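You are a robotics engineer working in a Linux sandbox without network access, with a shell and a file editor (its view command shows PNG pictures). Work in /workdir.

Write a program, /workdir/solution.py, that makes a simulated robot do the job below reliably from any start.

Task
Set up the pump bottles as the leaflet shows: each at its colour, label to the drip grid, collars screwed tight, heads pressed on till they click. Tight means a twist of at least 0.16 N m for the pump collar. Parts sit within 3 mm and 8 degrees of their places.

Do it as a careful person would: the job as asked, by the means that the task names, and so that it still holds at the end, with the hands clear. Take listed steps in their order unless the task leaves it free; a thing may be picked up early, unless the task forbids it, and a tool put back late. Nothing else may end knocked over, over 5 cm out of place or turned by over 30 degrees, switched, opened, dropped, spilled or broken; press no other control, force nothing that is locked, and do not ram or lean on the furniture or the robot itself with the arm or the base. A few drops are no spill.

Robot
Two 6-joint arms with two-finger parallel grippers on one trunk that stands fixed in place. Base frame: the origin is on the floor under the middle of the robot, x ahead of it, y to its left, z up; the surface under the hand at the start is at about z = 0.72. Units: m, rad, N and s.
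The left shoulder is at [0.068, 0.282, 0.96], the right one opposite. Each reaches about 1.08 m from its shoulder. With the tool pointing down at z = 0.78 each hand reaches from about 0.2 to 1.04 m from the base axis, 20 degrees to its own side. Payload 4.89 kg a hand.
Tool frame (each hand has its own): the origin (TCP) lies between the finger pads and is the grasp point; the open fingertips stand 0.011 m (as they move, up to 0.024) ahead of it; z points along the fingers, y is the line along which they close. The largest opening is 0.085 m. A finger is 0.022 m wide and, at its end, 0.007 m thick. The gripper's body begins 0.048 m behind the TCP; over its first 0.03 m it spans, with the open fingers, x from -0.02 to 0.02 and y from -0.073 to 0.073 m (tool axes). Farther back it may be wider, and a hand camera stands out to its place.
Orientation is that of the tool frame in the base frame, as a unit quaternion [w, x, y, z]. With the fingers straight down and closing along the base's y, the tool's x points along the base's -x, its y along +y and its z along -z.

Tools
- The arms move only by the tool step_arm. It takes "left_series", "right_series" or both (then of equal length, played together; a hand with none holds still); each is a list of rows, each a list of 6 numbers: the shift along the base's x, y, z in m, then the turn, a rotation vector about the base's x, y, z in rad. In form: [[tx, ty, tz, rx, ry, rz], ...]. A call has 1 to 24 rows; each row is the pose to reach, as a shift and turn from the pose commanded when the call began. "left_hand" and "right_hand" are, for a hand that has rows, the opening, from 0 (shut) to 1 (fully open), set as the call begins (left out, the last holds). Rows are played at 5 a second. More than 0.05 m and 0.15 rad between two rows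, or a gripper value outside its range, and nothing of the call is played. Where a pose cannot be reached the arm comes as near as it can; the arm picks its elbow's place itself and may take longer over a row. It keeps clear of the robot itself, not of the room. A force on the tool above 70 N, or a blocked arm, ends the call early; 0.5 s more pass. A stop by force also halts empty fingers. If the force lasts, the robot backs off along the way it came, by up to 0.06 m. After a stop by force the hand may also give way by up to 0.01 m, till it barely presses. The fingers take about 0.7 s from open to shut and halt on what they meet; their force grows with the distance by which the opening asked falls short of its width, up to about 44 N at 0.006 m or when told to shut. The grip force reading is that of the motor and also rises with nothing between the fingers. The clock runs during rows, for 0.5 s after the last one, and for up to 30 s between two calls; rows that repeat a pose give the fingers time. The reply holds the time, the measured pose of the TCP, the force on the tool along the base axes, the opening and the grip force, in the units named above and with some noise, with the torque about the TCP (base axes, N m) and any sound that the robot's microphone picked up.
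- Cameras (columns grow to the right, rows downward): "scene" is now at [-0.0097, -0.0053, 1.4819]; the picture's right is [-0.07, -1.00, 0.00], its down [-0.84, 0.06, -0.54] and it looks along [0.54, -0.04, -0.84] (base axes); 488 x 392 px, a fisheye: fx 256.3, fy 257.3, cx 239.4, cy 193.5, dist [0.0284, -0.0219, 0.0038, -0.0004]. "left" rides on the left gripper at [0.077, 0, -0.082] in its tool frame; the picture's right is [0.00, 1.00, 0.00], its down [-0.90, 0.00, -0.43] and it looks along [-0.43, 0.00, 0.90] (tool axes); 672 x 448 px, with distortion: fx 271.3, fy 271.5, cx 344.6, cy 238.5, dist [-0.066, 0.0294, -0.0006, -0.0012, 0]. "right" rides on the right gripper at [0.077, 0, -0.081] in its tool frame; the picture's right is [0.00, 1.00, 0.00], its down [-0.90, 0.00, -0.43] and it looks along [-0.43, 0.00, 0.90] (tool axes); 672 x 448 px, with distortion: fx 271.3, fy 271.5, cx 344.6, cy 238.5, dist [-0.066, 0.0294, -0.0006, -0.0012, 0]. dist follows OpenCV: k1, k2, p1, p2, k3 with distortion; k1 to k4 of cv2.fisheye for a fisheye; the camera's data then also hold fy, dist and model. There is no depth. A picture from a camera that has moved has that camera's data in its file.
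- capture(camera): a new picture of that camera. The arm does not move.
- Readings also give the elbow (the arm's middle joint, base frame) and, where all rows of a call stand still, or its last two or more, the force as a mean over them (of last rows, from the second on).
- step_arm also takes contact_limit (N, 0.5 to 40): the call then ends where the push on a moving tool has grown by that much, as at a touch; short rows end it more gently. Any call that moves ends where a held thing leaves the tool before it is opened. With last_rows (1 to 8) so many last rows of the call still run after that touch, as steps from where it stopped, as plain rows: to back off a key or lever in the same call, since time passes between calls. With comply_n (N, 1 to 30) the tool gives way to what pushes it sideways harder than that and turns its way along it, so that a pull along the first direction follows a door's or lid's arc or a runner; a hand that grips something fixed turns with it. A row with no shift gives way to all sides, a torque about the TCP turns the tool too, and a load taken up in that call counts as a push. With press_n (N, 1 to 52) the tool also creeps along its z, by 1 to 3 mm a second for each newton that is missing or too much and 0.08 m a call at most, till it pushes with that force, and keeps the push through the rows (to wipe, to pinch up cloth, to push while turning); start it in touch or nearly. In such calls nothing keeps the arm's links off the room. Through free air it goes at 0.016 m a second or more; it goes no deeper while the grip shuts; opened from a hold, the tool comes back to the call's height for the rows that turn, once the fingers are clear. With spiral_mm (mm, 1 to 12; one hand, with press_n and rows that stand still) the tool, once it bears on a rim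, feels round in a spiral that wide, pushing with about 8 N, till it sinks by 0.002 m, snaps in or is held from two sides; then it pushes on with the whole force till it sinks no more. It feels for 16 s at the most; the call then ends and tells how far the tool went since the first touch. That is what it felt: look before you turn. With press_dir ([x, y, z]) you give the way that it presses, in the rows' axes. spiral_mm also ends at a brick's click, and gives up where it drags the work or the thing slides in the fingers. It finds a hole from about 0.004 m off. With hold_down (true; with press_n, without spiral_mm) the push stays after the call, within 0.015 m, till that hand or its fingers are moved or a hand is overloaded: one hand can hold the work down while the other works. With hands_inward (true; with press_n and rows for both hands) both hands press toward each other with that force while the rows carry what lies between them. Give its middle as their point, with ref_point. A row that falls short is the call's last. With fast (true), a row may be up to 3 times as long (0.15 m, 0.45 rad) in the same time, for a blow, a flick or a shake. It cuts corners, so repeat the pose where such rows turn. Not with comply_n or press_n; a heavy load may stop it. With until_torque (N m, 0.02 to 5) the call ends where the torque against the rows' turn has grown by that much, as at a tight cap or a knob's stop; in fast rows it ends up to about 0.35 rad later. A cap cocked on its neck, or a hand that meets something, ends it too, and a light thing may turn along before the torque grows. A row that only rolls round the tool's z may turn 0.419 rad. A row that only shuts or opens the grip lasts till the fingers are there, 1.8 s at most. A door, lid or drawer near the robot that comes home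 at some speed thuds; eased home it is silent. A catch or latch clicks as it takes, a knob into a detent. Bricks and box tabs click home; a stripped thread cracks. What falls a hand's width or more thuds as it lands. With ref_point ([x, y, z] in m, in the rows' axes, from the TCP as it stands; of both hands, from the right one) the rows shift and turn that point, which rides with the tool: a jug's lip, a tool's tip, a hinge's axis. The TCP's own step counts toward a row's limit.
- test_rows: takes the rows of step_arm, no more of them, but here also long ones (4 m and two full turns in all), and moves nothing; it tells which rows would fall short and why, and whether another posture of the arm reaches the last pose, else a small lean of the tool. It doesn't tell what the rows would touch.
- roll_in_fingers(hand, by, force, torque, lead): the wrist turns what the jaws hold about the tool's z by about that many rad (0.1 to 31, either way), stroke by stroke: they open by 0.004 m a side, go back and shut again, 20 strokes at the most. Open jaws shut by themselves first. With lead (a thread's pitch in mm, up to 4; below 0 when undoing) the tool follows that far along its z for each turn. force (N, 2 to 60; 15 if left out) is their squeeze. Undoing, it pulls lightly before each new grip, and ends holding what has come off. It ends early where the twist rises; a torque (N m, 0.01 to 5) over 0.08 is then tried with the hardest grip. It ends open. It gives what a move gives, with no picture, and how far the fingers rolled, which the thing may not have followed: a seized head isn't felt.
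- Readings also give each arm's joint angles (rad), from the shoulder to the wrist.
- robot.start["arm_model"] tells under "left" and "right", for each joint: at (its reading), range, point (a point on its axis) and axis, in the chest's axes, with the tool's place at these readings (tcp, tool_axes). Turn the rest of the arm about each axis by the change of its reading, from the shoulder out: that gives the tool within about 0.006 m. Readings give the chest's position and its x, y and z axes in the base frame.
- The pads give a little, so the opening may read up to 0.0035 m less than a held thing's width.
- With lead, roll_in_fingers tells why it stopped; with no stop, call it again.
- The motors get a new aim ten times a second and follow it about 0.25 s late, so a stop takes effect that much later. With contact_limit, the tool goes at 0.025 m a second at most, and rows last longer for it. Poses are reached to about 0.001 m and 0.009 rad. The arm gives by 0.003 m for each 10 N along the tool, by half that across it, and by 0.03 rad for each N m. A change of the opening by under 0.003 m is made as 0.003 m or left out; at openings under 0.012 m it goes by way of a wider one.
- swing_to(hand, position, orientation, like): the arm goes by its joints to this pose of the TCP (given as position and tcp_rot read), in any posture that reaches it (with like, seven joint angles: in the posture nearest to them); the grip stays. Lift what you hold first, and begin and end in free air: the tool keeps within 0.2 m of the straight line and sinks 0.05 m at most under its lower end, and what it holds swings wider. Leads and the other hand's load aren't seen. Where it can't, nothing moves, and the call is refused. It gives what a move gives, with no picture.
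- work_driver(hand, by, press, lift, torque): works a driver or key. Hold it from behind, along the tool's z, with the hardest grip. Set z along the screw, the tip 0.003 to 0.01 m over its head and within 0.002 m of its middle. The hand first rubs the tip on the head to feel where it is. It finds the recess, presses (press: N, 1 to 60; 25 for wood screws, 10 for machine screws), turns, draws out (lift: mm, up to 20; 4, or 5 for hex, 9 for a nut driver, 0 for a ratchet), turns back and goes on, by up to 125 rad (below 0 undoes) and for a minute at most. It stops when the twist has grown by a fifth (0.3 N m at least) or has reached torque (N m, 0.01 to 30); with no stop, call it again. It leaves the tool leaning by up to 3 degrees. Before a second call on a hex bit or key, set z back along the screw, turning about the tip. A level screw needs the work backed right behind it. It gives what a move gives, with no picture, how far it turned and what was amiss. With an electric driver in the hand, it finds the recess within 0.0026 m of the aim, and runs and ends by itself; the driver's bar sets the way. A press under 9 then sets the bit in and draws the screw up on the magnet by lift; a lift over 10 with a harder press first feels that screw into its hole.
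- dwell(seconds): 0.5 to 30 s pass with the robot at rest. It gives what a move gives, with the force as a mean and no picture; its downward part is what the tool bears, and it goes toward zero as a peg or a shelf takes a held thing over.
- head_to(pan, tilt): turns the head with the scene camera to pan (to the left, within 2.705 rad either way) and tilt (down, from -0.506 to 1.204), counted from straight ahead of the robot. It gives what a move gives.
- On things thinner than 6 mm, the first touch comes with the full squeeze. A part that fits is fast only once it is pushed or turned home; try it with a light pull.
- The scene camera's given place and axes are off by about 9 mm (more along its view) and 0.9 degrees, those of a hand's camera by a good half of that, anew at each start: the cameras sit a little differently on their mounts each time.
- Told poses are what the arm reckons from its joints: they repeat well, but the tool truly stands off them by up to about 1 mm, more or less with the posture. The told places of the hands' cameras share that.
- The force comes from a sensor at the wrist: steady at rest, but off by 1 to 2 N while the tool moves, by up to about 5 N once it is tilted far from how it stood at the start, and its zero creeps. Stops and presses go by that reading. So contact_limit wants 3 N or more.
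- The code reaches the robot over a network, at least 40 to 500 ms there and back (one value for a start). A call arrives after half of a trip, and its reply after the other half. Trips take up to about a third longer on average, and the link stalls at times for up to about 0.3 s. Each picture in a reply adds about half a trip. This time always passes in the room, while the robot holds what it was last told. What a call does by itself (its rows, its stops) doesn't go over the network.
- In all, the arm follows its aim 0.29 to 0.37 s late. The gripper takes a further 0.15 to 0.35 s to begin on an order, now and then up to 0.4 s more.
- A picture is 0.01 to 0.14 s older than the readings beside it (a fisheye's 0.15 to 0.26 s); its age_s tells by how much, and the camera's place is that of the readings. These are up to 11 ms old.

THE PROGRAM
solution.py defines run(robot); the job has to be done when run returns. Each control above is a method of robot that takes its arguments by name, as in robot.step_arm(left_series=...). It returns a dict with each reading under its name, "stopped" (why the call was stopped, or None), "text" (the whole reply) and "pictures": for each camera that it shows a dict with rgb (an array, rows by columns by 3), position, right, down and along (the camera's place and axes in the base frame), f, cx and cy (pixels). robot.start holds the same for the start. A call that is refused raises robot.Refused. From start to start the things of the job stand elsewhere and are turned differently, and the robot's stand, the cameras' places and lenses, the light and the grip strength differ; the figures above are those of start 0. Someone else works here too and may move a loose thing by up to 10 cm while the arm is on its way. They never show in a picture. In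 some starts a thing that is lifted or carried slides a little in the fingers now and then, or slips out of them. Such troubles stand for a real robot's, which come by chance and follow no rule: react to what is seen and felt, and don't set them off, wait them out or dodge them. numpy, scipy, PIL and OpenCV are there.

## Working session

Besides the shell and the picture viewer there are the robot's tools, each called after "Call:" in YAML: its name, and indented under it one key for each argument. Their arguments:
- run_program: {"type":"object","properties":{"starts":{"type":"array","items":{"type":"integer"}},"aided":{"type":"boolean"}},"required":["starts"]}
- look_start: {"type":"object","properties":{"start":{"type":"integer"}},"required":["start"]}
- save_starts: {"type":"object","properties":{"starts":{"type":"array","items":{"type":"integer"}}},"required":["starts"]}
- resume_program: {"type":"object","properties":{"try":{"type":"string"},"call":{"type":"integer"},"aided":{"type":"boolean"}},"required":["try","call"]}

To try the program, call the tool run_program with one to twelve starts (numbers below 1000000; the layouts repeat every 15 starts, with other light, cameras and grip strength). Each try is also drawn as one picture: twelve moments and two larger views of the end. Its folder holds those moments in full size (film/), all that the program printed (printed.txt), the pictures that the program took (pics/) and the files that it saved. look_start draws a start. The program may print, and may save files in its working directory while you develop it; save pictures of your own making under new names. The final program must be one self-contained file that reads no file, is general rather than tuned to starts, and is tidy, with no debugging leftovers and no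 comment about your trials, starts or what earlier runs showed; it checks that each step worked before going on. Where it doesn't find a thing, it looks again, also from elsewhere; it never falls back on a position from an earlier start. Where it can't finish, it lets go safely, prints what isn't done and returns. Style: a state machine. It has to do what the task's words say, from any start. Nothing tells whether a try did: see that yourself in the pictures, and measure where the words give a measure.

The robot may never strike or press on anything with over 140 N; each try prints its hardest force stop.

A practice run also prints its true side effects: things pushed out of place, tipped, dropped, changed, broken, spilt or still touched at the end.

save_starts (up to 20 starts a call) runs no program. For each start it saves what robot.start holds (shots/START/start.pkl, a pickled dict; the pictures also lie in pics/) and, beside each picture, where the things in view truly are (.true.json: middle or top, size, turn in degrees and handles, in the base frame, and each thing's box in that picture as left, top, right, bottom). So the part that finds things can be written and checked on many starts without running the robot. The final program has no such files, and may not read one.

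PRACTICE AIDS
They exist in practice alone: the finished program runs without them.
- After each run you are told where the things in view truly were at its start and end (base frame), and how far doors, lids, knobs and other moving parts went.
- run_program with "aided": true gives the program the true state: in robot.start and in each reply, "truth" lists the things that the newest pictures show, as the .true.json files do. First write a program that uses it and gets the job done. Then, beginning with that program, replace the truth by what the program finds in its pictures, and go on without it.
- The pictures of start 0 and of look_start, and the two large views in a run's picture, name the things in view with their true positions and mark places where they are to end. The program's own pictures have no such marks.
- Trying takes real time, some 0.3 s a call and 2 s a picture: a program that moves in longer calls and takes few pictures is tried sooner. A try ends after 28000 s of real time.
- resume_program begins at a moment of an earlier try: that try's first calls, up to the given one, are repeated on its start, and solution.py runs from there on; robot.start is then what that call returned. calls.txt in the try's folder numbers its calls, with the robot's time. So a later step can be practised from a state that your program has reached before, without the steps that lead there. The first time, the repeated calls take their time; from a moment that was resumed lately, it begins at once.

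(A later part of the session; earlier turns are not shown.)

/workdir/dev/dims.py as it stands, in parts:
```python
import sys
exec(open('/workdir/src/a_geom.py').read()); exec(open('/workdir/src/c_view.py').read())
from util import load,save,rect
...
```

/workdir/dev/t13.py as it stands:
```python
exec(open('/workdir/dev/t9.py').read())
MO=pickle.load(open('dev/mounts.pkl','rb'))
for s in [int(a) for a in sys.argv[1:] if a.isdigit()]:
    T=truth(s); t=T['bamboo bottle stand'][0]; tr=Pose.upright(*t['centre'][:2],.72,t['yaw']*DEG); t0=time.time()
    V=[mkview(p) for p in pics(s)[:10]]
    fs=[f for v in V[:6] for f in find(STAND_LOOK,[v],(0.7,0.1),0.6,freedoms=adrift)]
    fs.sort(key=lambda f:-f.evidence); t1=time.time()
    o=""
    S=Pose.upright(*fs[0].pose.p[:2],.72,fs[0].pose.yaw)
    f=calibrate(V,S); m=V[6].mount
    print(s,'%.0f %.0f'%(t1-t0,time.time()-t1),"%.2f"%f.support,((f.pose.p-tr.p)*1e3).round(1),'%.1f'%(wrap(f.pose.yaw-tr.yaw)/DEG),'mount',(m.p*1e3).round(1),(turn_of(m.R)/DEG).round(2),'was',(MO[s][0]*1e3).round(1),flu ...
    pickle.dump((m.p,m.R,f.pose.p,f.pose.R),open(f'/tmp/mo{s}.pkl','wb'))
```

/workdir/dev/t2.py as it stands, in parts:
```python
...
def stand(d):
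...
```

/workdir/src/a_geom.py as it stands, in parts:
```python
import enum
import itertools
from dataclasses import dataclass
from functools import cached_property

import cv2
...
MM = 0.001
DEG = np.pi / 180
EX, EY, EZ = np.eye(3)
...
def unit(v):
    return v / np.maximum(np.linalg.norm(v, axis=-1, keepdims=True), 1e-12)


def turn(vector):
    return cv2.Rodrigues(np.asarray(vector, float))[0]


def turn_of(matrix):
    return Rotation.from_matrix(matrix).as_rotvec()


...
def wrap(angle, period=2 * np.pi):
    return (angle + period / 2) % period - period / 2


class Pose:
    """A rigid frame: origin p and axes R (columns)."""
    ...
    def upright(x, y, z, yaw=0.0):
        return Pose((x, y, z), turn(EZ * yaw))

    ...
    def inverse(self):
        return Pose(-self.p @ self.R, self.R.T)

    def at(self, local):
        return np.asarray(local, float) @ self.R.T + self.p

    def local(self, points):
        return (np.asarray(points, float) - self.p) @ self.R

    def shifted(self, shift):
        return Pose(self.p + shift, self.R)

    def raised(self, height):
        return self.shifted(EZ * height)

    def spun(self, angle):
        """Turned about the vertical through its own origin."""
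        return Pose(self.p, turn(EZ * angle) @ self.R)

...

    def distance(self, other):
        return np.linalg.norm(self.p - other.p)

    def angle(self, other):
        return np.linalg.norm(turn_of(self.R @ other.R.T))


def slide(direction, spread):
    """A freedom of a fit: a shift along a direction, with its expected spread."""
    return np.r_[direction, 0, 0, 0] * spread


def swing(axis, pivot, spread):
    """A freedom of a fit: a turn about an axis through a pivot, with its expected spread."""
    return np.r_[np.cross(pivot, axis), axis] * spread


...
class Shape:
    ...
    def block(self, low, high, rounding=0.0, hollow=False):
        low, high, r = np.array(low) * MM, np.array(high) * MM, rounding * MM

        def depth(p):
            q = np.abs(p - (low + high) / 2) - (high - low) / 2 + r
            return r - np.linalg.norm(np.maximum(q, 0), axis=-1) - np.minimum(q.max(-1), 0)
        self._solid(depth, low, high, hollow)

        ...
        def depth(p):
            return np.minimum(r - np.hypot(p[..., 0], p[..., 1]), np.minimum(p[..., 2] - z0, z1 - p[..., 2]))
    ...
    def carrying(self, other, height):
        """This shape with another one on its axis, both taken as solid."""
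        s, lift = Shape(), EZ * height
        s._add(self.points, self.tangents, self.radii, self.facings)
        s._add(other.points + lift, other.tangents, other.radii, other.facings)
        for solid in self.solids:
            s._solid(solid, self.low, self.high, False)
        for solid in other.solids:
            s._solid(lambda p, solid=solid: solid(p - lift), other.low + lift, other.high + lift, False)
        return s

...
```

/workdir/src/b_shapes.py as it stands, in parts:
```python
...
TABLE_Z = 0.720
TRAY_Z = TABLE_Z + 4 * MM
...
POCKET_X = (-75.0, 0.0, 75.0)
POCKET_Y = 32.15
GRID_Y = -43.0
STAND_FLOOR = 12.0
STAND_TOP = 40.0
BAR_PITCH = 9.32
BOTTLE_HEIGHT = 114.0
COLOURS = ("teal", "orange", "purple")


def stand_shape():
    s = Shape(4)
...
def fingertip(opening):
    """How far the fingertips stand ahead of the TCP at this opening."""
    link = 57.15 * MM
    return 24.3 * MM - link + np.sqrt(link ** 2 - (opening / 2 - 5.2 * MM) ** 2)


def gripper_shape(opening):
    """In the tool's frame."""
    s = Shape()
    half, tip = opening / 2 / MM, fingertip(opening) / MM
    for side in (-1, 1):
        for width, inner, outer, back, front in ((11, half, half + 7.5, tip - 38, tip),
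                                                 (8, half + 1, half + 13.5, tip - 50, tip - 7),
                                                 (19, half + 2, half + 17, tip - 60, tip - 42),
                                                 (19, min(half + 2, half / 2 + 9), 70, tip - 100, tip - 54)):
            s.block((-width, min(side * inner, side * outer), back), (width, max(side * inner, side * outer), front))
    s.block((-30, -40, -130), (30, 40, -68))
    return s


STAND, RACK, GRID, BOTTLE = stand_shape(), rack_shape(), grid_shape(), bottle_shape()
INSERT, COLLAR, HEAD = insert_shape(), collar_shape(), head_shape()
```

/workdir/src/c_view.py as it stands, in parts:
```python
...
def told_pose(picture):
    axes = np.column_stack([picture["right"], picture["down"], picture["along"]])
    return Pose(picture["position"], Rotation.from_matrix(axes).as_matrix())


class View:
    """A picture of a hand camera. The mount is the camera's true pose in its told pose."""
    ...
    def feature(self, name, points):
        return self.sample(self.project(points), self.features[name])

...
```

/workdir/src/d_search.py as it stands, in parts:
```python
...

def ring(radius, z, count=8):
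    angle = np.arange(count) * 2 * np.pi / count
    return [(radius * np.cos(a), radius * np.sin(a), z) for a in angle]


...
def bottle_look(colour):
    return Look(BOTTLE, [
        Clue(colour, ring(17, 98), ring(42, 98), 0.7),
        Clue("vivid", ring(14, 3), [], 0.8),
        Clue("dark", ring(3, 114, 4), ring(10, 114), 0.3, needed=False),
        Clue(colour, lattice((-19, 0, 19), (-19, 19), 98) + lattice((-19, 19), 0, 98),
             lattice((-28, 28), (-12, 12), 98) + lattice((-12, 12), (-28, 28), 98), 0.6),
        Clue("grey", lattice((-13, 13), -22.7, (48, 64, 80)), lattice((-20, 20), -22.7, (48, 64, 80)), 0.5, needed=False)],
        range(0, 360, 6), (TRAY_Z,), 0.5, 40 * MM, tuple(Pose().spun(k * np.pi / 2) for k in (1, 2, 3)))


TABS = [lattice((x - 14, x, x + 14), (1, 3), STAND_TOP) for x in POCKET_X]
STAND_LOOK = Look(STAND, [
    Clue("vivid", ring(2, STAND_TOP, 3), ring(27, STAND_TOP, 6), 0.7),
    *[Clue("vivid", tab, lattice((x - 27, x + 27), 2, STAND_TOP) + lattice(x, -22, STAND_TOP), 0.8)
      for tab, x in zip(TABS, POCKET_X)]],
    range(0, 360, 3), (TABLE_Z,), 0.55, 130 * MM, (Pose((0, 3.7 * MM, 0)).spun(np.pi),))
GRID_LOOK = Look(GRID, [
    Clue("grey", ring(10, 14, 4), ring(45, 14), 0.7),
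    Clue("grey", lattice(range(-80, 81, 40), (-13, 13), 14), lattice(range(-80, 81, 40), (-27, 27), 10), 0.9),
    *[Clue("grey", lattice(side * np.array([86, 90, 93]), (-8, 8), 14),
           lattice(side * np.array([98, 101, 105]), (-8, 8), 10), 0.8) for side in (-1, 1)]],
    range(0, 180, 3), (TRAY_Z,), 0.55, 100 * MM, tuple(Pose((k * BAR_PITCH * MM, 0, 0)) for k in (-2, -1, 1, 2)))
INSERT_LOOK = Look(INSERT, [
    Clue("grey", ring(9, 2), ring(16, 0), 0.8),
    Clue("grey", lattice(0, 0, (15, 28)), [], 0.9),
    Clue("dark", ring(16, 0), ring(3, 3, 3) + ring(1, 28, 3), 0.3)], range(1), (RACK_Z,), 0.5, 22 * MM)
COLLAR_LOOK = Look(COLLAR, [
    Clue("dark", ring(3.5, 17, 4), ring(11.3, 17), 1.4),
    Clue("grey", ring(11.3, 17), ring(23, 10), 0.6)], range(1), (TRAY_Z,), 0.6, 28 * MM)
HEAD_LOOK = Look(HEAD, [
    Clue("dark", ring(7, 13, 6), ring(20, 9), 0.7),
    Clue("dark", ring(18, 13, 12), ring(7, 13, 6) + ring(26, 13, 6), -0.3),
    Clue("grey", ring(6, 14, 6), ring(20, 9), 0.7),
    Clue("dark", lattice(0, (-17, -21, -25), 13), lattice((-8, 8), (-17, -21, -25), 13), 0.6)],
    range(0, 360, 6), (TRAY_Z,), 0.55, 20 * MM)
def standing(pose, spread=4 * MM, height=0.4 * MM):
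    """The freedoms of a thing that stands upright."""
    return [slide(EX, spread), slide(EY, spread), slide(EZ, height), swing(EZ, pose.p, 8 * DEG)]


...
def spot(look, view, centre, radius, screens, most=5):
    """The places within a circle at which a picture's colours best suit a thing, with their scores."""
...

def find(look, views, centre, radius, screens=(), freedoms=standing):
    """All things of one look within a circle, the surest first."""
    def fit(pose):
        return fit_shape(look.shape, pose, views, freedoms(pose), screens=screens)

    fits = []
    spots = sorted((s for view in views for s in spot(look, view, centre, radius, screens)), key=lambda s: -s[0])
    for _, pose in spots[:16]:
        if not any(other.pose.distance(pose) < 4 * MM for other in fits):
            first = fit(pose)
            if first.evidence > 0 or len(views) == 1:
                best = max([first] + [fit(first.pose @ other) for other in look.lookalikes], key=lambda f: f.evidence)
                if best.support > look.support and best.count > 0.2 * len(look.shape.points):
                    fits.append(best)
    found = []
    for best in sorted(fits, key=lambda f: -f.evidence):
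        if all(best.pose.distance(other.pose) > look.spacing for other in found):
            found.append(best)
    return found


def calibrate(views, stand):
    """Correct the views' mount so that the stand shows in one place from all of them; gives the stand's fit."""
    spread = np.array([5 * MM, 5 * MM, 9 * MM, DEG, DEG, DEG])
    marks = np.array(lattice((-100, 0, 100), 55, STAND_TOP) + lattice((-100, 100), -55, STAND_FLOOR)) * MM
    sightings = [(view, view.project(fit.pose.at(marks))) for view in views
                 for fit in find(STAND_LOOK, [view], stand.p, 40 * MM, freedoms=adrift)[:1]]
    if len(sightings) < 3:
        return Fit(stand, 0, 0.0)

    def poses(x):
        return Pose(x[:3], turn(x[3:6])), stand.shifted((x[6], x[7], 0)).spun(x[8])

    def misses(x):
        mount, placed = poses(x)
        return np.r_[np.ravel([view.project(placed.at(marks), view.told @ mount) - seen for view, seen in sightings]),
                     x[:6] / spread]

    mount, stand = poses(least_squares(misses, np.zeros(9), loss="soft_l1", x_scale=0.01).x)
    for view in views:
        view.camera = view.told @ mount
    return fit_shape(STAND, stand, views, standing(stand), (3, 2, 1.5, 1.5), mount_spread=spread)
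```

```bash
cd /workdir && python3 - <<'E'
s=open('src/a_geom.py').read()
s=s.replace('''import enum
import itertools
from dataclasses import dataclass
from functools import cached_property
''','''"""Sets up the pump bottles in their stand: drip grid, bottles, inserts, collars and heads.

The left arm does the work and finds everything with its own camera. Things are spotted by their
colours and placed by fitting their known shapes to the edges in the pictures.
"""

import enum
import itertools
from collections import Counter
from dataclasses import dataclass
from functools import cached_property, lru_cache
''')
s=s.replace('''    def distance(self, other):
        return np.linalg.norm(self.p - other.p)
''','''    def distance(self, other):
        return np.linalg.norm(self.p - other.p)

    def level_distance(self, other):
        return np.linalg.norm(self.p[:2] - other.p[:2])
''')
s=s.replace("s, lift = Shape(), EZ * height\n","s, lift = Shape(), EZ * height * MM\n")
open('src/a_geom.py','w').write(s)

s=open('src/b_shapes.py').read()
s=s.replace("BOTTLE_HEIGHT = 114.0\n","BOTTLE_HEIGHT = 114.0\nCOLLAR_SEAT, THREAD_START = 102.0, 110.8\nHEAD_SEAT, STEM_TOP = 135.5, 144.3\nTHREAD_LEAD = 3 * MM / (2 * np.pi)\n")
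s=s.replace('''def gripper_shape(opening):
    """In the tool's frame."""
    s = Shape()
''','''@lru_cache
def gripper_shape(opening, with_camera=False):
    """In the tool's frame."""
    s = Shape()
    if with_camera:
        s.block((30, -25, -115), (100, 25, -65))
''')
s+='''WITH_INSERT = BOTTLE.carrying(INSERT, BOTTLE_HEIGHT)
WITH_COLLAR = WITH_INSERT.carrying(COLLAR, COLLAR_SEAT)
'''
open('src/b_shapes.py','w').write(s)

s=open('src/d_search.py').read()
s=s.replace("(TRAY_Z,)","FLOORS").replace("def ring(radius","FLOORS = (TRAY_Z, TABLE_Z)\n\n\ndef ring(radius",1)
s=s.replace('''def find(look, views, centre, radius, screens=(), freedoms=standing):
    """All things of one look within a circle, the surest first."""
    def fit(pose):
        return fit_shape(look.shape, pose, views, freedoms(pose), screens=screens)

    fits = []
    spots = sorted((s for view in views for s in spot(look, view, centre, radius, screens)), key=lambda s: -s[0])
    for _, pose in spots[:16]:
''','''def find(look, views, centre, radius, screens=(), riders=(), hints=(), freedoms=standing):
    """All things of one look within a circle, the surest first. Riders are shapes that the thing carries."""
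    def fit(pose):
        hiding = [*screens, *((shape, pose @ place) for shape, place in riders)]
        return fit_shape(look.shape, pose, views, freedoms(pose), screens=hiding)

    fits = []
    spots = sorted((s for view in views for s in spot(look, view, centre, radius, screens)), key=lambda s: -s[0])
    for pose in [*hints, *(pose for _, pose in spots[:16])]:
''')
open('src/d_search.py','w').write(s)
E
cat > src/e_arm.py <<'E'


# ----------------------------------------------------------------------------------------------
# The arms
# ----------------------------------------------------------------------------------------------

FULL_OPENING = 0.085
SHOULDER = np.array([0.06, 0.42, 0.96])     # where the first two axes of the left arm meet
LONGEST_STRETCH = 0.803
GIVE = 0.5 * MM                             # how far the arm yields to a newton along the tool


def tool_axes(heading, tilt=0.0):
    """The tool pointing down, then leant by tilt toward a heading; its camera trails behind."""
    return turn(EZ * heading) @ turn(-EY * tilt) @ np.diag([-1.0, 1.0, -1.0])


def heading_of(tool):
    return np.arctan2(-tool.R[0, 1], tool.R[1, 1])


def posture(tool):
    """For a pose of the left tool: the way that the arm points, and what upper arm and forearm must span."""
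    along = tool.R[:, 2]
    wrist = tool.p - along * 0.242 - SHOULDER
    bearing = np.arctan2(wrist[1], wrist[0]) + np.arcsin(min(0.134 / np.hypot(wrist[0], wrist[1]), 1))
    across = turn(EZ * bearing) @ EY
    span = wrist - 0.1 * unit(np.cross(along, across))
    return bearing, np.linalg.norm(span - across * (span @ across))


def roll_of(tool):
    """About the angle of the wrist's last joint."""
    return wrap(heading_of(tool) - posture(tool)[0])


def reachable(tool):
    return posture(tool)[1] < LONGEST_STRETCH and abs(roll_of(tool)) < 2.8


def within_reach(tool):
    """The pose, drawn toward the shoulder as far as the arm's length demands."""
    for _ in range(100):
        if posture(tool)[1] < LONGEST_STRETCH:
            break
        tool = tool.shifted(unit((SHOULDER - tool.p) * (1, 1, 0)) * 4 * MM)
    return tool


def backed(tool, height):
    """The pose that much higher on the line along which the open fingers come and go."""
    way = EZ - tool.R[:, 2]
    return tool.shifted(way * height / way[2])


class Stopped(Exception):
    """A move ended early that was not meant to."""


class Arm:
    def __init__(self, robot, side):
        self.robot, self.side = robot, side
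        self.reply = robot.start
        self.pose = self.measured()
        self.mount = Pose()
        self.told_mounts = []
        self._note_camera(robot.start["pictures"][side])

    def reading(self, name):
        return np.array(self.reply[f"{self.side}_{name}"])

    def measured(self):
        w, x, y, z = self.reading("tcp_rot")
        return Pose(self.reading("position"), Rotation.from_quat([x, y, z, w]).as_matrix())

    @property
    def opening(self):
        return float(self.reading("opening"))

    @property
    def wrist(self):
        return self.reading("joint angles")[-1]

    @property
    def push(self):
        return self.reading("ft_force")[2]

    @property
    def twist(self):
        return self.reading("ft_torque")[2]

    @property
    def heard_click(self):
        sounds = [line for line in self.reply["text"].splitlines() if "heard" in line]
        return any("snap" in line or "click" in line for line in sounds)

    def _note_camera(self, picture):
        """Average the camera's told place on the tool; it then gives the tool's pose with less noise."""
        told = told_pose(picture)
        self.told_mounts.append(self.measured().inverse() @ told)
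        turns = Rotation.from_matrix([m.R for m in self.told_mounts])
        self.told_mount = Pose(np.median([m.p for m in self.told_mounts], 0), turns.mean().as_matrix())
        self.pose = told @ self.told_mount.inverse()

    def look(self):
        picture = self.robot.capture(camera=self.side)["pictures"][self.side]
        self._note_camera(picture)
        return View(picture, self.mount, [(gripper_shape(round(self.opening, 4)), self.pose)])

    def vantage(self, point, heading, tilt, distance):
        """The tool's pose from which the camera sees a point from this far, clear of the fingers."""
        axes = tool_axes(heading, tilt)
        camera = Pose(R=axes) @ self.told_mount
        return within_reach(Pose(point - camera.at(unit(np.array([0, -0.14, 1])) * distance), axes))

    def step(self, rows, opening=None, **options):
        """One call with rows that count from the pose commanded last; tells whether they ran to their end."""
        options[f"{self.side}_series"] = np.asarray(rows, float).tolist()
        if opening is not None:
            options[f"{self.side}_hand"] = float(np.clip(opening / FULL_OPENING, 0, 1))
        self.reply = self.robot.step_arm(**options)
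        self.pose = self.measured()
        if self.reply["stopped"] and not options.keys() & {"contact_limit", "until_torque", "press_n"}:
            raise Stopped(self.reply["stopped"])
        return not self.reply["stopped"]

    def rest(self, rows=3, **options):
        return self.step(np.zeros((rows, 6)), **options)

    def set_fingers(self, opening):
        self.rest(1, opening=opening)

    def move(self, *goals, stride=0.04, rest=2, **options):
        """Go through the goals in straight lines, a stride for each row, and rest at the last."""
        poses, start = [], self.pose
        for goal in goals:
            spin = turn_of(goal.R @ start.R.T)
            n = int(max(start.distance(goal) / stride, np.linalg.norm(spin) / 0.125)) + 1
            poses += [Pose(start.p + (goal.p - start.p) * k / n, turn(spin * k / n) @ start.R) for k in range(1, n + 1)]
            start = goal
        poses += [start] * rest
        for first in range(0, len(poses), 24):
            batch = poses[first:first + 24]
            if not self.step([np.r_[p.p - self.pose.p, turn_of(p.R @ self.pose.R.T)] for p in batch], **options):
                return False
            if self.pose.distance(batch[-1]) < 1.5 * MM:
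                self.pose = batch[-1]
        return True

    def travel(self, goal, height, **options):
        """Go to a pose by way of a height, turning the way that the wrist's range allows."""
        start, end = (within_reach(p.raised(max(height - p.p[2], 0))) for p in (self.pose, goal))
        spin = roll_of(end) - roll_of(start) + wrap(posture(end)[0] - posture(start)[0])
        lean = turn_of(end.spun(-spin).R @ start.R.T)
        shares = np.linspace(0, 1, int(abs(spin) / 1.2) + 2)
        way = [Pose(start.p + (end.p - start.p) * k, turn(lean * k) @ start.R).spun(spin * k) for k in shares]
        self.move(*map(within_reach, way), goal, **options)
        if self.pose.distance(goal) > 10 * MM:
            raise Stopped("the arm fell short")

    def roll(self, angle, rise=0.0, pace=0.4, **options):
        """Turn the upright tool about its axis in one call, rising evenly."""
        n = int(np.ceil(abs(angle) / pace - 1e-6)) or 1
        shares = np.minimum(np.arange(1, min(n + 2, 24) + 1) / n, 1)
        return self.step(np.outer(shares, (0, 0, rise, 0, 0, angle)), **options)

    def ease(self, free_push):
        """Back off until the tool no longer bears on what is under it."""
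        for _ in range(3):
            if self.push - free_push > 2:
                self.move(self.pose.raised(0.9 * GIVE * (self.push - free_push)))
E
cat > src/f_job.py <<'E'


# ----------------------------------------------------------------------------------------------
# How each kind of thing is taken, and where it goes
# ----------------------------------------------------------------------------------------------

@dataclass(eq=False)
class Kind:
    """Lengths are in mm and angles in degrees; of the headings and tilts the first are liked best."""
    name: str
    look: Look
    period: float       # the turn after which it looks the same
    width: float        # between the pads
    tips: float         # how near its origin the fingertips come down
    headings: tuple     # of the tool, in the thing's frame
    tilts: tuple
    lift: float         # how far it is drawn straight up
    entry: float        # how far above its seat it begins to go on or in
    loose_at: float     # how far above its seat it may stop while it isn't fastened
    base: Shape = None  # what stands under it in the pocket

    @property
    def shape(self):
        return self.look.shape

    @property
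    def gape(self):
        return (self.width + 20) * MM

    def grip(self, heading, tilt):
        """The tool's pose in the thing's frame."""
        axes = tool_axes(heading, tilt)
        tips = (EZ * (self.tips + 11 * abs(np.sin(tilt))) + turn(EZ * heading) @ EX * 9 * np.sin(tilt)) * MM
        return Pose(tips - axes[:, 2] * fingertip(self.width * MM), axes)

    def turned_like(self, pose, other):
        """Of the poses that look the same, the one that is turned most like the other."""
        change = wrap(pose.yaw - other.yaw)
        return pose.spun(wrap(change, self.period * DEG) - change)


ROUND = 0.01
SMALL_TILTS = (0, 5, -5, 10, -10, 15, 20, 25, 30)
GRID_KIND = Kind("drip grid", GRID_LOOK, 180, 36, 7, (180,), SMALL_TILTS, 30, 4.6, 0)
BOTTLE_KINDS = {colour: Kind(f"{colour} bottle", bottle_look(colour), 360, 24, 99.5,
                             (130, 115, 145, 100, 160, 85, 175, 70, 190, 45, 215),
                             tuple(range(20, 66, 5)), 30, STAND_TOP - STAND_FLOOR, 0) for colour in COLOURS}
INSERT_KIND = Kind("insert", INSERT_LOOK, ROUND, 14, 4.5, (90,), SMALL_TILTS, 95, 84, 0, BOTTLE)
COLLAR_KIND = Kind("collar", COLLAR_LOOK, ROUND, 32, 3, (90,), SMALL_TILTS, 25,
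                   STEM_TOP - COLLAR_SEAT, THREAD_START - COLLAR_SEAT, WITH_INSERT)
HEAD_KIND = Kind("head", HEAD_LOOK, 360, 21, 2, (90, 75, 105, 60, 120), SMALL_TILTS, 25,
                 STEM_TOP - HEAD_SEAT, 5, WITH_COLLAR)
KINDS = (GRID_KIND, *BOTTLE_KINDS.values(), INSERT_KIND, COLLAR_KIND, HEAD_KIND)


@dataclass(eq=False)
class Thing:
    kind: Kind
    pose: Pose


@dataclass(eq=False)
class Step:
    """One thing to be put in its place. The place is in the stand's frame, the seat is that far above it (mm)."""
    name: str
    kind: Kind
    place: Pose
    height: float = 0.0
    fastened: bool = False
    done: bool = False

    @property
    def seat(self):
        return self.place.raised(self.height * MM)


def leaflet_steps(tab_colours):
    pockets = {colour: Pose(np.array([x, POCKET_Y, STAND_FLOOR]) * MM) for colour, x in zip(tab_colours, POCKET_X)}
    steps = [Step("drip grid in its frame", GRID_KIND, Pose(np.array([0, GRID_Y, STAND_FLOOR]) * MM))]
    steps += [Step(f"{colour} bottle at its tab", BOTTLE_KINDS[colour], place) for colour, place in pockets.items()]
    for kind, height, how in ((INSERT_KIND, BOTTLE_HEIGHT, "in"), (COLLAR_KIND, COLLAR_SEAT, "tight on"),
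                              (HEAD_KIND, HEAD_SEAT, "clicked onto")):
        steps += [Step(f"{kind.name} {how} the {colour} bottle", kind, place, height) for colour, place in pockets.items()]
    return steps


def clearance(gripper, tools, obstacles):
    """The least distance between the gripper at any of these poses and the obstacles, up to 20 mm."""
    points = np.vstack([pose.at(shape.skin) for shape, pose in obstacles])
    points = points[np.linalg.norm(points - tools[0].p, axis=1) < 0.25]
    points = points[points[:, 2] > tools[0].p[2] - 0.07]
    return min(-gripper.depth(tool.local(points)).max(initial=-20 * MM) for tool in tools)


def plan_grip(thing, seat, obstacles, shunned):
    """The best way to take a thing to its seat: its pose, turned as it will be seated, and the grip."""
    kind = thing.kind
    gripper = gripper_shape(kind.gape, True)
    choices = []
    for spin in np.arange(0, 360, max(kind.period, 15)):
        for (h, heading), (t, tilt) in itertools.product(enumerate(kind.headings), enumerate(kind.tilts)):
            pose, grip = thing.pose.spun(spin * DEG), kind.grip(heading * DEG, tilt * DEG)
            take, put = pose @ grip, seat @ grip
            if all(map(reachable, (take, take.raised(kind.lift * MM), put, put.raised((kind.entry + 10) * MM)))):
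                cost = 0.4 * h + 0.5 * t + abs(roll_of(take)) + 3 * sum(take.angle(other) < 0.4 for other in shunned)
                choices.append((cost, pose, grip))
    best = (np.inf, None, None)
    for cost, pose, grip in sorted(choices, key=lambda choice: choice[0]):
        if cost > best[0]:
            break
        room = min(clearance(gripper, [tool, backed(tool, 0.03), backed(tool, 0.06), tool.raised(0.04)], obstacles)
                   for tool in (pose @ grip, seat @ grip))
        cost += max(12 - room / MM, 0) ** 2 / 8
        if room > 0 and cost < best[0]:
            best = (cost, pose, grip)
    return best[1:]


# ----------------------------------------------------------------------------------------------
# The job
# ----------------------------------------------------------------------------------------------

CLEAR_Z = 1.08                  # of the TCP, above everything on the table
TABLE_CIRCLE = (0.7, 0.1), 0.6  # the part of the table that the arm can serve
MOST_VISITS = 8                 # of one state for one step
TIGHT = 0.27                    # N m, with a margin over the twist that is asked
STROKE_END = 2.6                # of the wrist's last joint, either way


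class State(enum.Enum):
    PARK = enum.auto()
    SURVEY = enum.auto()
    CALIBRATE = enum.auto()
    TAKE_STOCK = enum.auto()
    CHOOSE = enum.auto()
    LOOK_AROUND = enum.auto()
    APPROACH = enum.auto()
    GRASP = enum.auto()
    CARRY = enum.auto()
    SEAT = enum.auto()
    VERIFY = enum.auto()
    TIGHTEN = enum.auto()
    PRESS = enum.auto()
    RECOVER = enum.auto()
    INSPECT = enum.auto()
    GIVE_UP = enum.auto()
    DONE = enum.auto()


class Job:
    """Each state has the method of its name, which returns the next state."""

    def __init__(self, robot):
        self.robot, self.arm = robot, Arm(robot, "left")
        self.visits = Counter()
        self.views = []         # of the last survey
        self.stand = None       # its pose
        self.rack = []          # its shape and pose, once known
        self.loose = []         # the things that lie about
        self.steps = []
        self.step = None        # the one in hand
        self.thing = None       # the thing for that step
        self.grip = None        # the tool's pose in that thing's frame
        self.holding = False
        self.shunned = []       # poses of the tool at which a grasp failed

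    def run(self):
        state = State.PARK
        while state is not State.DONE:
            self.visits[state] += 1
            if self.visits[state] > MOST_VISITS:
                state = State.GIVE_UP
            try:
                state = getattr(self, state.name.lower())()
            except (Stopped, self.robot.Refused) as trouble:
                print(f"Interrupted in {state.name}: {trouble}")
                state = State.DONE if state is State.GIVE_UP else State.RECOVER
        undone = [step.name for step in self.steps if not step.done] if self.steps else ["all; the stand wasn't found"]
        print("Not done: " + "; ".join(undone) if undone else "The pump bottles are set up.")

    # ---- what is known

    def mounted(self):
        """The shapes that are in their places, in the stand's frame."""
        return [(step.kind.shape, step.seat) for step in self.steps if step.done]

    def around(self):
        """The shapes and poses of what isn't part of the stand, without the thing being worked on."""
        return self.rack + [(thing.kind.shape, thing.pose) for thing in self.loose if thing is not self.thing]

    def obstacles(self):
        return [(shape, self.stand @ place) for shape, place in [(STAND, Pose()), *self.mounted()]] + self.around()

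    def load(self):
        return [(self.thing.kind.shape, self.arm.pose @ self.grip.inverse())] if self.holding else []

    def safe_height(self, tool):
        """The height of the TCP at which the hand and its load pass over everything that stands."""
        top = max(pose.p[2] + shape.high[2] for shape, pose in self.obstacles())
        lowest = min(pose.at(shape.skin)[:, 2].min() - at.p[2] for at in (tool, self.arm.pose) for shape, pose in
                     [(gripper_shape(0.03, True), at)] + [(shape, at @ self.grip.inverse()) for shape, _ in self.load()])
        return max(top, TRAY_Z + BOTTLE_HEIGHT * MM) + 25 * MM - lowest

    def travel(self, goal, **options):
        self.arm.travel(goal, self.safe_height(goal), **options)

    def still_holding(self):
        return abs(self.arm.opening - self.thing.kind.width * MM) < 4 * MM

    def search(self, kind, views, centre, radius):
        """Add the things of a kind that show within a circle, as many as are still missing."""
        missing = sum(step.kind is kind and not step.done for step in self.steps)
        missing -= sum(thing.kind is kind for thing in self.loose)
        if missing > 0:
            fits = find(kind.look, views, centre, radius, self.obstacles())
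            self.loose += [Thing(kind, fit.pose) for fit in fits[:missing]]

    def follow_stand(self, view):
        """Bring the stand's pose up to date; tells whether it was seen."""
        hiding = self.around() + self.load()
        fit = fit_shape(STAND, self.stand, [view], standing(self.stand),
                        screens=hiding + [(shape, self.stand @ place) for shape, place in self.mounted()])
        fits = [fit] if fit.support > 0.65 and fit.count > 100 else \
            find(STAND_LOOK, [view], self.stand.p, 0.15, hiding, self.mounted(), [fit.pose])
        if fits:
            self.stand = Pose.upright(*fits[0].pose.p, fits[0].pose.yaw)
        return bool(fits)

    def follow_load(self, view):
        """Bring the grip up to date: the thing may have slid or swung between the pads."""
        (shape, pose), = self.load()
        ahead, across, along = self.arm.pose.R.T
        pads = self.arm.pose.at(EZ * 18 * MM)
        firm, slid = (fit_shape(shape, pose, [view], [
            slide(ahead, max(play, 0.7) * MM), slide(across, 0.5 * MM), slide(along, play * MM),
            swing(across, pads, 1.5 * play * DEG), swing(ahead, pads, 0.3 * DEG),
            swing(pose.R[:, 2], pose.p, 2 * DEG)], reaches) for play, reaches in ((0.25, (3, 2, 1.5)), (2.5, (9, 6, 4, 2, 1.5))))
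        fit = slid if slid.support > firm.support + 0.08 else firm
        if fit.support > 0.4:
            self.grip = fit.pose.inverse() @ self.arm.pose

    def seat_in(self, view):
        """Where the thing in hand belongs; a bottle has a little play in its pocket."""
        kind, place = self.step.kind, self.stand @ self.step.place
        if kind.base:
            others = [(shape, pose) for shape, pose in self.obstacles() if pose.level_distance(place) > 5 * MM]
            fit = fit_shape(kind.base, place, [view], standing(place, 0.7 * MM, 0.2 * MM), (3, 2, 1.5), others + self.load())
            if fit.support > 0.5 and fit.pose.distance(place) < 2.5 * MM:
                place = Pose(fit.pose.p, place.R)
        return place.raised(self.step.height * MM)

    def fit_at_seat(self, step, seat, view):
        """The best fit of a step's thing at or a little above its seat."""
        kind = step.kind
        hiding = [(shape, pose.raised(-1.2 * MM)) for shape, pose in self.obstacles()
                  if shape is not kind.shape or pose.distance(seat) > 5 * MM]
        fits = [fit_shape(kind.shape, pose, [view], standing(pose, 0.7 * MM, 1.5 * MM)
                          + [swing(axis, pose.p, 0.5 * DEG) for axis in (EX, EY)], screens=hiding)
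                for pose in (seat.raised(height * MM) for height in (0, 4.5, 9))]
        return max(fits, key=lambda fit: fit.evidence)

    @staticmethod
    def sits(step, seat, fit, above=0.0):
        """Whether a fit shows a thing at its seat, or no more than so far above it (mm)."""
        turned = step.kind.turned_like(fit.pose, seat).angle(seat)
        return (fit.support > 0.5 and fit.pose.level_distance(seat) < 2.2 * MM and turned < 6 * DEG
                and -2.5 < (fit.pose.p[2] - seat.p[2]) / MM < 2 + above)

    # ---- getting to know the table

    def park(self):
        spare = Arm(self.robot, "right")
        spare.move(spare.pose.raised(1.1 - spare.pose.p[2]), Pose((0.35, -0.55, 1.1), spare.pose.R))
        return State.SURVEY

    def survey(self):
        """Take pictures of the whole table, each time from other places, and find the stand in them."""
        aside = (0, 10, -8)[(self.visits[State.SURVEY] - 1) % 3]
        self.views = []
        for radius, tilt, bearings in ((0.58, 0, (5, -25, -55)), (0.78, 15, (-55, -25, 5))):
            for bearing in (np.array(bearings) + aside) * DEG:
                point = (*(SHOULDER + turn(EZ * bearing) @ EX * radius)[:2], CLEAR_Z)
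                self.arm.travel(Pose(point, tool_axes(bearing, tilt * DEG)), CLEAR_Z,
                                opening=None if self.holding else FULL_OPENING)
                self.views.append(self.arm.look())
                self.views[-1].screens += self.load()
        fits = [fit for view in self.views for fit in find(STAND_LOOK, [view], *TABLE_CIRCLE, riders=self.mounted(),
                                                           freedoms=standing if self.steps else adrift)]
        if not fits:
            return State.SURVEY
        pose = max(fits, key=lambda fit: fit.evidence).pose
        self.stand = Pose.upright(*pose.p[:2], TABLE_Z, pose.yaw)
        return State.CALIBRATE if not self.steps else State.CARRY if self.holding else State.TAKE_STOCK

    def calibrate(self):
        """Look at the stand from several sides to learn how the camera sits, and read its tabs."""
        close = []
        for heading, tilt in ((160, 0), (90, 25), (25, 0), (90, -10)):
            middle = self.stand.at(EZ * 25 * MM)
            self.travel(self.arm.vantage(middle, self.stand.yaw + heading * DEG, tilt * DEG, 0.24))
            close.append(self.arm.look())
        fit = calibrate_mount(self.views + close, self.stand)
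        if fit.support < 0.65:
            return State.SURVEY
        self.stand, self.arm.mount = fit.pose, close[0].mount
        tabs = self.stand.at(np.array(TABS) * MM)
        self.steps = leaflet_steps(max(itertools.permutations(COLOURS), key=lambda colours: sum(
            view.feature(colour, tab).sum() for view in close for colour, tab in zip(colours, tabs))))
        return State.TAKE_STOCK

    def take_stock(self):
        self.loose, self.thing, rack, self.rack = [], None, self.rack, []
        for kind in KINDS:
            self.search(kind, self.views, *TABLE_CIRCLE)
        inserts = [thing.pose.p for thing in self.loose if thing.kind is INSERT_KIND]
        if len(inserts) == len(COLOURS):
            a, b = max(itertools.combinations(inserts, 2), key=lambda ends: np.linalg.norm(ends[0] - ends[1]))
            rack = [(RACK, Pose.upright(*(a + b) / 2, np.arctan2(*(b - a)[1::-1])))]
        self.rack = rack
        return State.CHOOSE

    def look_around(self):
        """The thing isn't where it was last known: look at that place from two sides."""
        kind, place = self.thing.kind, self.thing.pose
        self.loose, self.thing = [thing for thing in self.loose if thing is not self.thing], None
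        middle = np.r_[place.p[:2], kind.look.floors[0] + kind.shape.high[2]]
        views = []
        for aside in (-35, 35):
            heading = posture(Pose(middle, tool_axes(0)))[0] + aside * DEG
            self.travel(self.arm.vantage(middle, heading, 0, 0.3), opening=FULL_OPENING)
            views.append(self.arm.look())
        self.follow_stand(views[-1])
        self.search(kind, views, middle, 0.2)
        return State.CHOOSE

    # ---- taking a thing to its place

    def choose(self):
        """Take the leaflet's next step with the nearest thing that it can use."""
        waiting = [step for step in self.steps if not step.done]
        if not waiting:
            return State.INSPECT
        pairs = [(step, thing) for step in waiting for thing in self.loose
                 if thing.kind is step.kind and step.kind.shape is waiting[0].kind.shape]
        if not pairs:
            return State.SURVEY
        self.step, self.thing = min(pairs, key=lambda pair: np.linalg.norm(pair[1].pose.p - SHOULDER))
        return State.APPROACH

    def approach(self):
        """Hover over the thing and see whether it is still there."""
        thing, kind = self.thing, self.thing.kind
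        pose, self.grip = plan_grip(thing, self.stand @ self.step.seat, self.obstacles(), self.shunned)
        if pose is None:
            print(f"No way to take the {kind.name} where it stands.")
            return State.LOOK_AROUND
        take = pose @ self.grip
        self.travel(within_reach(backed(take, max(self.safe_height(take) - take.p[2], 0.04))), opening=kind.gape)
        self.views = [self.arm.look()]
        fits = find(kind.look, self.views, pose.p, 0.13, self.obstacles(), hints=[pose])
        if not fits:
            return State.LOOK_AROUND
        thing.pose = kind.turned_like(min((fit.pose for fit in fits), key=pose.distance), pose)
        return State.GRASP if thing.pose.distance(pose) < 6 * MM and thing.pose.angle(pose) < 12 * DEG else State.APPROACH

    def grasp(self):
        arm, thing, kind = self.arm, self.thing, self.thing.kind
        take = thing.pose @ self.grip
        arm.move(backed(take, (kind.shape.high[2] - kind.tips * MM) + 10 * MM), rest=1)
        arrived = arm.move(take, stride=5 * MM, contact_limit=5)
        fit = fit_shape(kind.shape, thing.pose, self.views + [arm.look()], standing(thing.pose, height=2 * MM),
                        screens=self.obstacles())
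        pose = kind.turned_like(fit.pose, thing.pose)
        floor = min(kind.look.floors, key=lambda z: abs(z - pose.p[2]))
        if abs(floor - pose.p[2]) < 1.5 * MM:
            pose = pose.raised(0.7 * (floor - pose.p[2]))
        if arrived and fit.support > 0.5 and pose.distance(thing.pose) < 6 * MM:
            thing.pose = pose
            if arm.pose.distance(pose @ self.grip) > 0.8 * MM or arm.pose.angle(pose @ self.grip) > 1.5 * DEG:
                arm.move(pose @ self.grip, stride=3 * MM)
            self.grip = pose.inverse() @ arm.pose
            arm.set_fingers(0)
            if self.still_holding():
                self.holding = True
                arm.move(arm.pose.raised(kind.lift * MM), stride=15 * MM, rest=0)
                return State.CARRY
            arm.set_fingers(kind.gape)
        if not arrived:
            self.shunned.append(take)
        arm.move(backed(arm.pose, 0.04))
        return State.APPROACH

    def carry(self):
        """Bring the thing high over its seat and see whether the stand is still there."""
        put = self.stand @ self.step.seat @ self.grip
        self.travel(within_reach(put.raised(self.safe_height(put) - put.p[2])))
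        if not self.still_holding():
            return State.RECOVER
        view, before = self.arm.look(), self.stand
        self.follow_load(view)
        if not self.follow_stand(view):
            return State.SURVEY
        return State.SEAT if self.stand.distance(before) < 15 * MM else State.CARRY

    def seat(self):
        """Line the thing up just over its seat, lower it until it touches, and let go if it is in."""
        arm, kind = self.arm, self.step.kind
        arm.move((self.stand @ self.step.seat @ self.grip).raised((kind.entry + 10) * MM))
        view, before = arm.look(), self.stand
        self.follow_load(view)
        if not self.follow_stand(view) or self.stand.distance(before) > 6 * MM:
            return State.CARRY
        seat = self.seat_in(view)
        put = seat @ self.grip
        arm.move(put.raised((kind.entry + 3) * MM), stride=4 * MM)
        free_push = arm.push

        def stands_proud():
            return (arm.pose.p[2] - put.p[2]) / MM > kind.loose_at + 2

        if kind.entry > 20:
            arm.move(put.raised((kind.loose_at + 6) * MM), stride=4 * MM, rest=0, contact_limit=4)
        if not arm.reply["stopped"]:
            arm.move(put.raised(-3 * MM), stride=2 * MM, contact_limit=4)
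        if stands_proud() and self.visits[State.SEAT] > 1 and self.still_holding():
            arm.rest(press_n=8, press_dir=[0, 0, -1], spiral_mm=3)
        if kind is HEAD_KIND and not stands_proud():
            for force in (12, 20):
                if not self.step.fastened:
                    arm.rest(6, press_n=force, press_dir=[0, 0, -1])
                    self.step.fastened = arm.heard_click
        if not self.still_holding():
            return State.RECOVER
        if stands_proud():
            arm.move(arm.pose.raised(put.p[2] + (kind.entry + 10) * MM - arm.pose.p[2]), stride=10 * MM)
            return State.SEAT
        arm.ease(free_push)
        arm.set_fingers((kind.width + 10) * MM)
        self.holding = False
        return State.VERIFY

    def verify(self):
        """Look at what was done, from a little above."""
        arm, step, kind = self.arm, self.step, self.step.kind
        clear = backed(arm.pose, 0.045)
        arm.move(clear, stride=0.02, rest=0)
        arm.travel(Pose(clear.p, (self.stand @ step.seat @ self.grip).R), clear.p[2], opening=FULL_OPENING)
        view = arm.look()
        self.follow_stand(view)
        seat = self.seat_in(view)
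        fit = self.fit_at_seat(step, seat, view)
        if fit.support < 0.5:
            self.thing.pose = seat
            return State.LOOK_AROUND
        self.thing.pose = kind.turned_like(fit.pose, seat)
        if self.sits(step, seat, fit) and (step.fastened or not kind.loose_at):
            step.done = True
            self.loose.remove(self.thing)
            self.visits.clear()
            self.shunned.clear()
            return State.CHOOSE
        if kind.loose_at and self.sits(step, seat, fit, kind.loose_at):
            self.thing.pose = seat.raised(fit.pose.p[2] - seat.p[2])
            return State.TIGHTEN if kind is COLLAR_KIND else State.PRESS
        return State.APPROACH

    # ---- fastening

    def tighten(self):
        """Run the collar down in strokes with a light grip, slowly near its seat, then twist it tight."""
        arm, collar = self.arm, self.thing.pose
        wide, light = 0.042, 0.030
        take = collar.raised(1 * MM) @ COLLAR_KIND.grip(np.pi / 2, 0)
        arm.move(take.raised(0.03), opening=wide, rest=0)
        if not arm.move(take, stride=5 * MM, contact_limit=5):
            return State.VERIFY
        height = arm.pose.p[2]
        quick = (collar.p[2] - (self.stand @ self.step.seat).p[2] - 1.6 * MM) / THREAD_LEAD
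        turned = 0.0
        while turned < 36 and not self.step.fastened:
            arm.roll(STROKE_END - arm.wrist, height - arm.pose.p[2])
            arm.move(Pose((*take.p[:2], height), arm.pose.R))
            free_push, free_twist = arm.push, arm.twist
            arm.set_fingers(light)
            seated = False
            while not seated and arm.wrist > 0.2 - STROKE_END:
                start = arm.wrist
                angle = min(start + STROKE_END, quick - turned if turned < quick - 0.1 else 0.9)
                sink = angle * THREAD_LEAD + (1 * MM if arm.push - free_push < 2 else 0)
                ran = arm.roll(-angle, -sink, 0.4 if turned < quick - 0.1 else 0.04, until_torque=0.08)
                turned += start - arm.wrist
                seated = not ran or arm.twist - free_twist > 0.12
            if seated:
                self.step.fastened = self.twist_tight(free_push, free_twist)
                turned += 1
            height = arm.pose.p[2]
            arm.ease(free_push)
            arm.set_fingers(wide)
        return State.VERIFY

    def twist_tight(self, free_push, free_twist):
        """With the hardest grip, bearing down to steady the stand, turn in small steps; tells whether it is tight."""
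        arm = self.arm
        arm.set_fingers(0)
        arm.move(arm.pose.raised(-GIVE * np.clip(7 - arm.push + free_push, 0, 7)))
        for _ in range(25):
            twist = arm.twist - free_twist
            if twist > TIGHT or arm.wrist < -2.95:
                break
            arm.roll(-0.012 if twist > 0.1 else 0.0 - 0.02)
        return arm.twist - free_twist > TIGHT

    def press(self):
        """Push the head home with the shut fingertips, harder and harder until it clicks."""
        arm = self.arm
        touch = Pose(self.thing.pose.at(EZ * (HEAD.high[2] + fingertip(0))), tool_axes(self.stand.yaw + np.pi / 2))
        arm.move(touch.raised(0.025), rest=0)
        arm.move(touch.raised(6 * MM), opening=0, rest=5)
        free_push = arm.push
        arm.move(touch.raised(-4 * MM), stride=2 * MM, contact_limit=4)
        for force in (20, 30, 40, 52):
            arm.rest(6, press_n=force)
            if arm.heard_click:
                break
        self.step.fastened = True
        arm.ease(free_push)
        return State.VERIFY

    # ---- troubles and the end

    def recover(self):
        """After a stopped move: go on with what is still held, else see where it has got to."""
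        arm = self.arm
        dropped = self.holding and not self.still_holding()
        if dropped:
            self.holding = False
            self.thing.pose = arm.pose @ self.grip.inverse()
            if self.thing.pose.level_distance(self.stand @ self.step.seat) < 15 * MM:
                return State.VERIFY
        elif not self.holding and self.thing:
            arm.set_fingers(max(arm.opening, self.thing.kind.gape))
        arm.move(within_reach(arm.pose.raised(0.04)), stride=0.02)
        return State.CARRY if self.holding else State.LOOK_AROUND if dropped else State.SURVEY

    def inspect(self):
        """Look the whole set over once more."""
        self.thing = None
        self.travel(self.arm.vantage(self.stand.at((0, 0, 0.09)), self.stand.yaw + np.pi / 2, 15 * DEG, 0.24),
                    opening=FULL_OPENING)
        view = self.arm.look()
        if not self.follow_stand(view):
            return State.SURVEY
        for step in self.steps:
            if step.kind in (GRID_KIND, HEAD_KIND):
                seat = self.stand @ step.seat
                step.done = self.sits(step, seat, self.fit_at_seat(step, seat, view))
        self.arm.move(within_reach(self.arm.pose.raised(CLEAR_Z - self.arm.pose.p[2])))
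        return State.DONE

    def give_up(self):
        """Put back what is held and take the hand away."""
        arm = self.arm
        if self.holding and self.still_holding():
            put = self.thing.pose @ self.grip
            self.travel(put.raised(self.thing.kind.lift * MM))
            arm.move(put.raised(-4 * MM), stride=3 * MM, contact_limit=4)
        if self.thing:
            arm.set_fingers(max(arm.opening, self.thing.kind.gape))
        self.holding = False
        arm.move(backed(arm.pose, 0.04), within_reach(arm.pose.raised(max(CLEAR_Z - arm.pose.p[2], 0.04))))
        return State.DONE


def run(robot):
    Job(robot).run()
E
sed -i 's/^def calibrate(views/def calibrate_mount(views/' src/d_search.py; sed -i 's/calibrate(V/calibrate_mount(V/' dev/t13.py
cat > dev/trace.py <<'E'


# ---- development trace (not part of the final program)
import time as _time
_log=open('trace.txt','w')
def _say(*a): print(*a,file=_log,flush=True)
def _f(p): return '%s y%.1f l%.1f'%((p.p*1e3).round(1),p.yaw/DEG,p.lean/DEG)
_names={id(v):k for k,v in list(globals().items()) if isinstance(v,Shape)}
_depth=[0]; _n=[0]; _job=[None]
_fit_shape,_find=fit_shape,find
def fit_shape(shape,pose,*a,**k):
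    f=_fit_shape(shape,pose,*a,**k)
    if not _depth[0]: _say('    fit',_names.get(id(shape)),'d',((f.pose.p-pose.p)*1e3).round(1),(turn_of(f.pose.R@pose.R.T)/DEG).round(1),'n',f.count,'s %.2f'%f.support)
    return f
def find(look,views,*a,**k):
    _depth[0]+=1; t=_time.process_time(); r=_find(look,views,*a,**k); _depth[0]-=1
    _say('    find',_names.get(id(look.shape)),'%.1fs'%(_time.process_time()-t),' | '.join('%s n%d s%.2f'%(_f(f.pose),f.count,f.support) for f in r)); return r
_step,_look=Arm.step,Arm.look
def _step2(s,rows,opening=None,**o):
    try: return _step(s,rows,opening,**dict(o))
    finally:
        _n[0]+=1; r=s.reply; extra=[l for l in r['text'].split('\n') if not l.startswith(('left_','right_','chest','head pan','clock','left joints','right joints'))]
        _say('  #%d t%.0f'%(_n[0],r['clock']),'r%d'%len(rows),'' if opening is None else 'o=%.0f'%(opening*1e3),' '.join('%s=%s'%(k[:5],v) for k,v in o.items() if k!='press_dir'),(s.pose.p*1e3).round(1),'j%.2f'%s.wrist,'F',r[s.side+'_ft_force'],'Tz %.2f'%s.twist,'o%.1f'%(s.opening*1e3),' '.join(extra)[:200])
def _look2(s):
    _n[0]+=1; _say('  #%d look'%_n[0]); return _look(s)
Arm.step,Arm.look=_step2,_look2
_plan=plan_grip
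def plan_grip(thing,seat,*a):
    t=_time.process_time(); p,g=_plan(thing,seat,*a)
    if p is not None: T=p@g; _say('    plan %.1fs'%(_time.process_time()-t),_f(p),'heading %.0f tilt %.0f stretch %.3f'%(heading_of(T)/DEG,(np.pi-T.lean)/DEG,posture(T)[1]))
    return p,g
def _wrap(name):
    m=getattr(Job,name)
    def w(s):
        _job[0]=s; _say(name.upper(),s.visits[State[name.upper()]],s.step.name if s.step else ''); return m(s)
    setattr(Job,name,w)
for _s in State:
    if _s is not State.DONE: _wrap(_s.name.lower())
E
cat > build.sh <<'E'
#!/bin/sh
cd /workdir; cat src/a_geom.py src/b_shapes.py src/c_view.py src/d_search.py src/e_arm.py src/f_job.py > solution.py
[ "$1" = final ] || cat dev/trace.py >> solution.py
python3 -m py_compile solution.py && wc -l solution.py
E
chmod +x build.sh; ./build.sh; python3 -m pyflakes solution.py 2>&1 | head
```

```text
1461 solution.py
python3.13: No module named pyflakes
```

Call:
run_program:
  starts: [0]

```text
start 0: the program ran to its end; ended at 172 s after 54 calls; force stops 0; side effects: none; picture: runs/014_start0/film.png
truly, at the start (base frame, m): bamboo bottle stand middle [0.717, 0.12, 0.74], turned -105.0 degrees; teal bottle middle [1.03, 0.301, 0.781], turned -129.0 degrees; pump insert middle [0.604, -0.129, 0.786], turned -134.0 degrees; orange bottle middle [0.984, 0.244, 0.781], turned -129.0 degrees; pump insert middle [0.559, -0.176, 0.786], turned -134.0 degrees; purple bottle middle [1.075, 0.357, 0.781], turned -129.0 degrees; pump insert middle [0.513, -0.222, 0.786], turned -134.0 degrees; drip grid middle [0.936, 0.376, 0.731], turned -129.0 degrees; pump collar middle [0.542, -0.064, 0.732], turned -134.0 degrees; pump head middle [0.485, -0.009, 0.733], turned -134.0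 degrees; pump collar middle [0.509, -0.116, 0.732], turned 106.0 degrees; pump head middle [0.437, -0.057, 0.733], turned -134.0 degrees; pump collar middle [0.447, -0.162, 0.732], turned -134.0 degrees; pump head middle [0.39, -0.106, 0.733], turned -134.0 degrees; pump parts tray middle [0.498, -0.116, 0.766], turned -134.0 degrees
truly, at the end (base frame, m): bamboo bottle stand middle [0.717, 0.12, 0.74], turned -105.0 degrees; teal bottle middle [1.03, 0.301, 0.781], turned -129.0 degrees; pump insert middle [0.604, -0.129, 0.786], turned -134.0 degrees; orange bottle middle [0.984, 0.244, 0.781], turned -129.0 degrees; pump insert middle [0.559, -0.176, 0.786], turned -134.0 degrees; purple bottle middle [1.075, 0.357, 0.781], turned -129.0 degrees; pump insert middle [0.513, -0.222, 0.786], turned -134.0 degrees; drip grid middle [0.936, 0.376, 0.731], turned -129.0 degrees; pump collar middle [0.542, -0.064, 0.732], turned -134.0 degrees; pump head middle [0.485, -0.009, 0.733], turned -134.0 degrees; pump collar middle [0.509, -0.116, 0.732], turned 106.0 degrees; pump head middle [0.437, -0.057, 0.733], turned -134.0 degrees; pump collar middle [0.447, -0.162, 0.732], turned -134.0 degrees; pump head middle [0.39, -0.106, 0.733], turned -134.0 degrees; empty bottle tray middle [0.983, 0.338, 0.728], turned -129.0 degrees
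No way to take the drip grid where it stands.
No way to take the drip grid where it stands.
No way to take the drip grid where it stands.
No way to take the drip grid where it stands.
No way to take the drip grid where it stands.
No way to take the drip grid where it stands.
No way to take the drip grid where it stands.
No way to take the drip grid where it stands.
Not done: drip grid in its frame; teal bottle at its tab; orange bottle at its tab; purple bottle at its tab; insert in the teal bottle; insert in the orange bottle; insert in the purple bottle; collar tight on the teal bottle; collar tight on the orange bottle; collar tight on the purple bottle; head clicked onto the teal bottle; head clicked onto the orange bottle; head clicked onto the purple bottle
```

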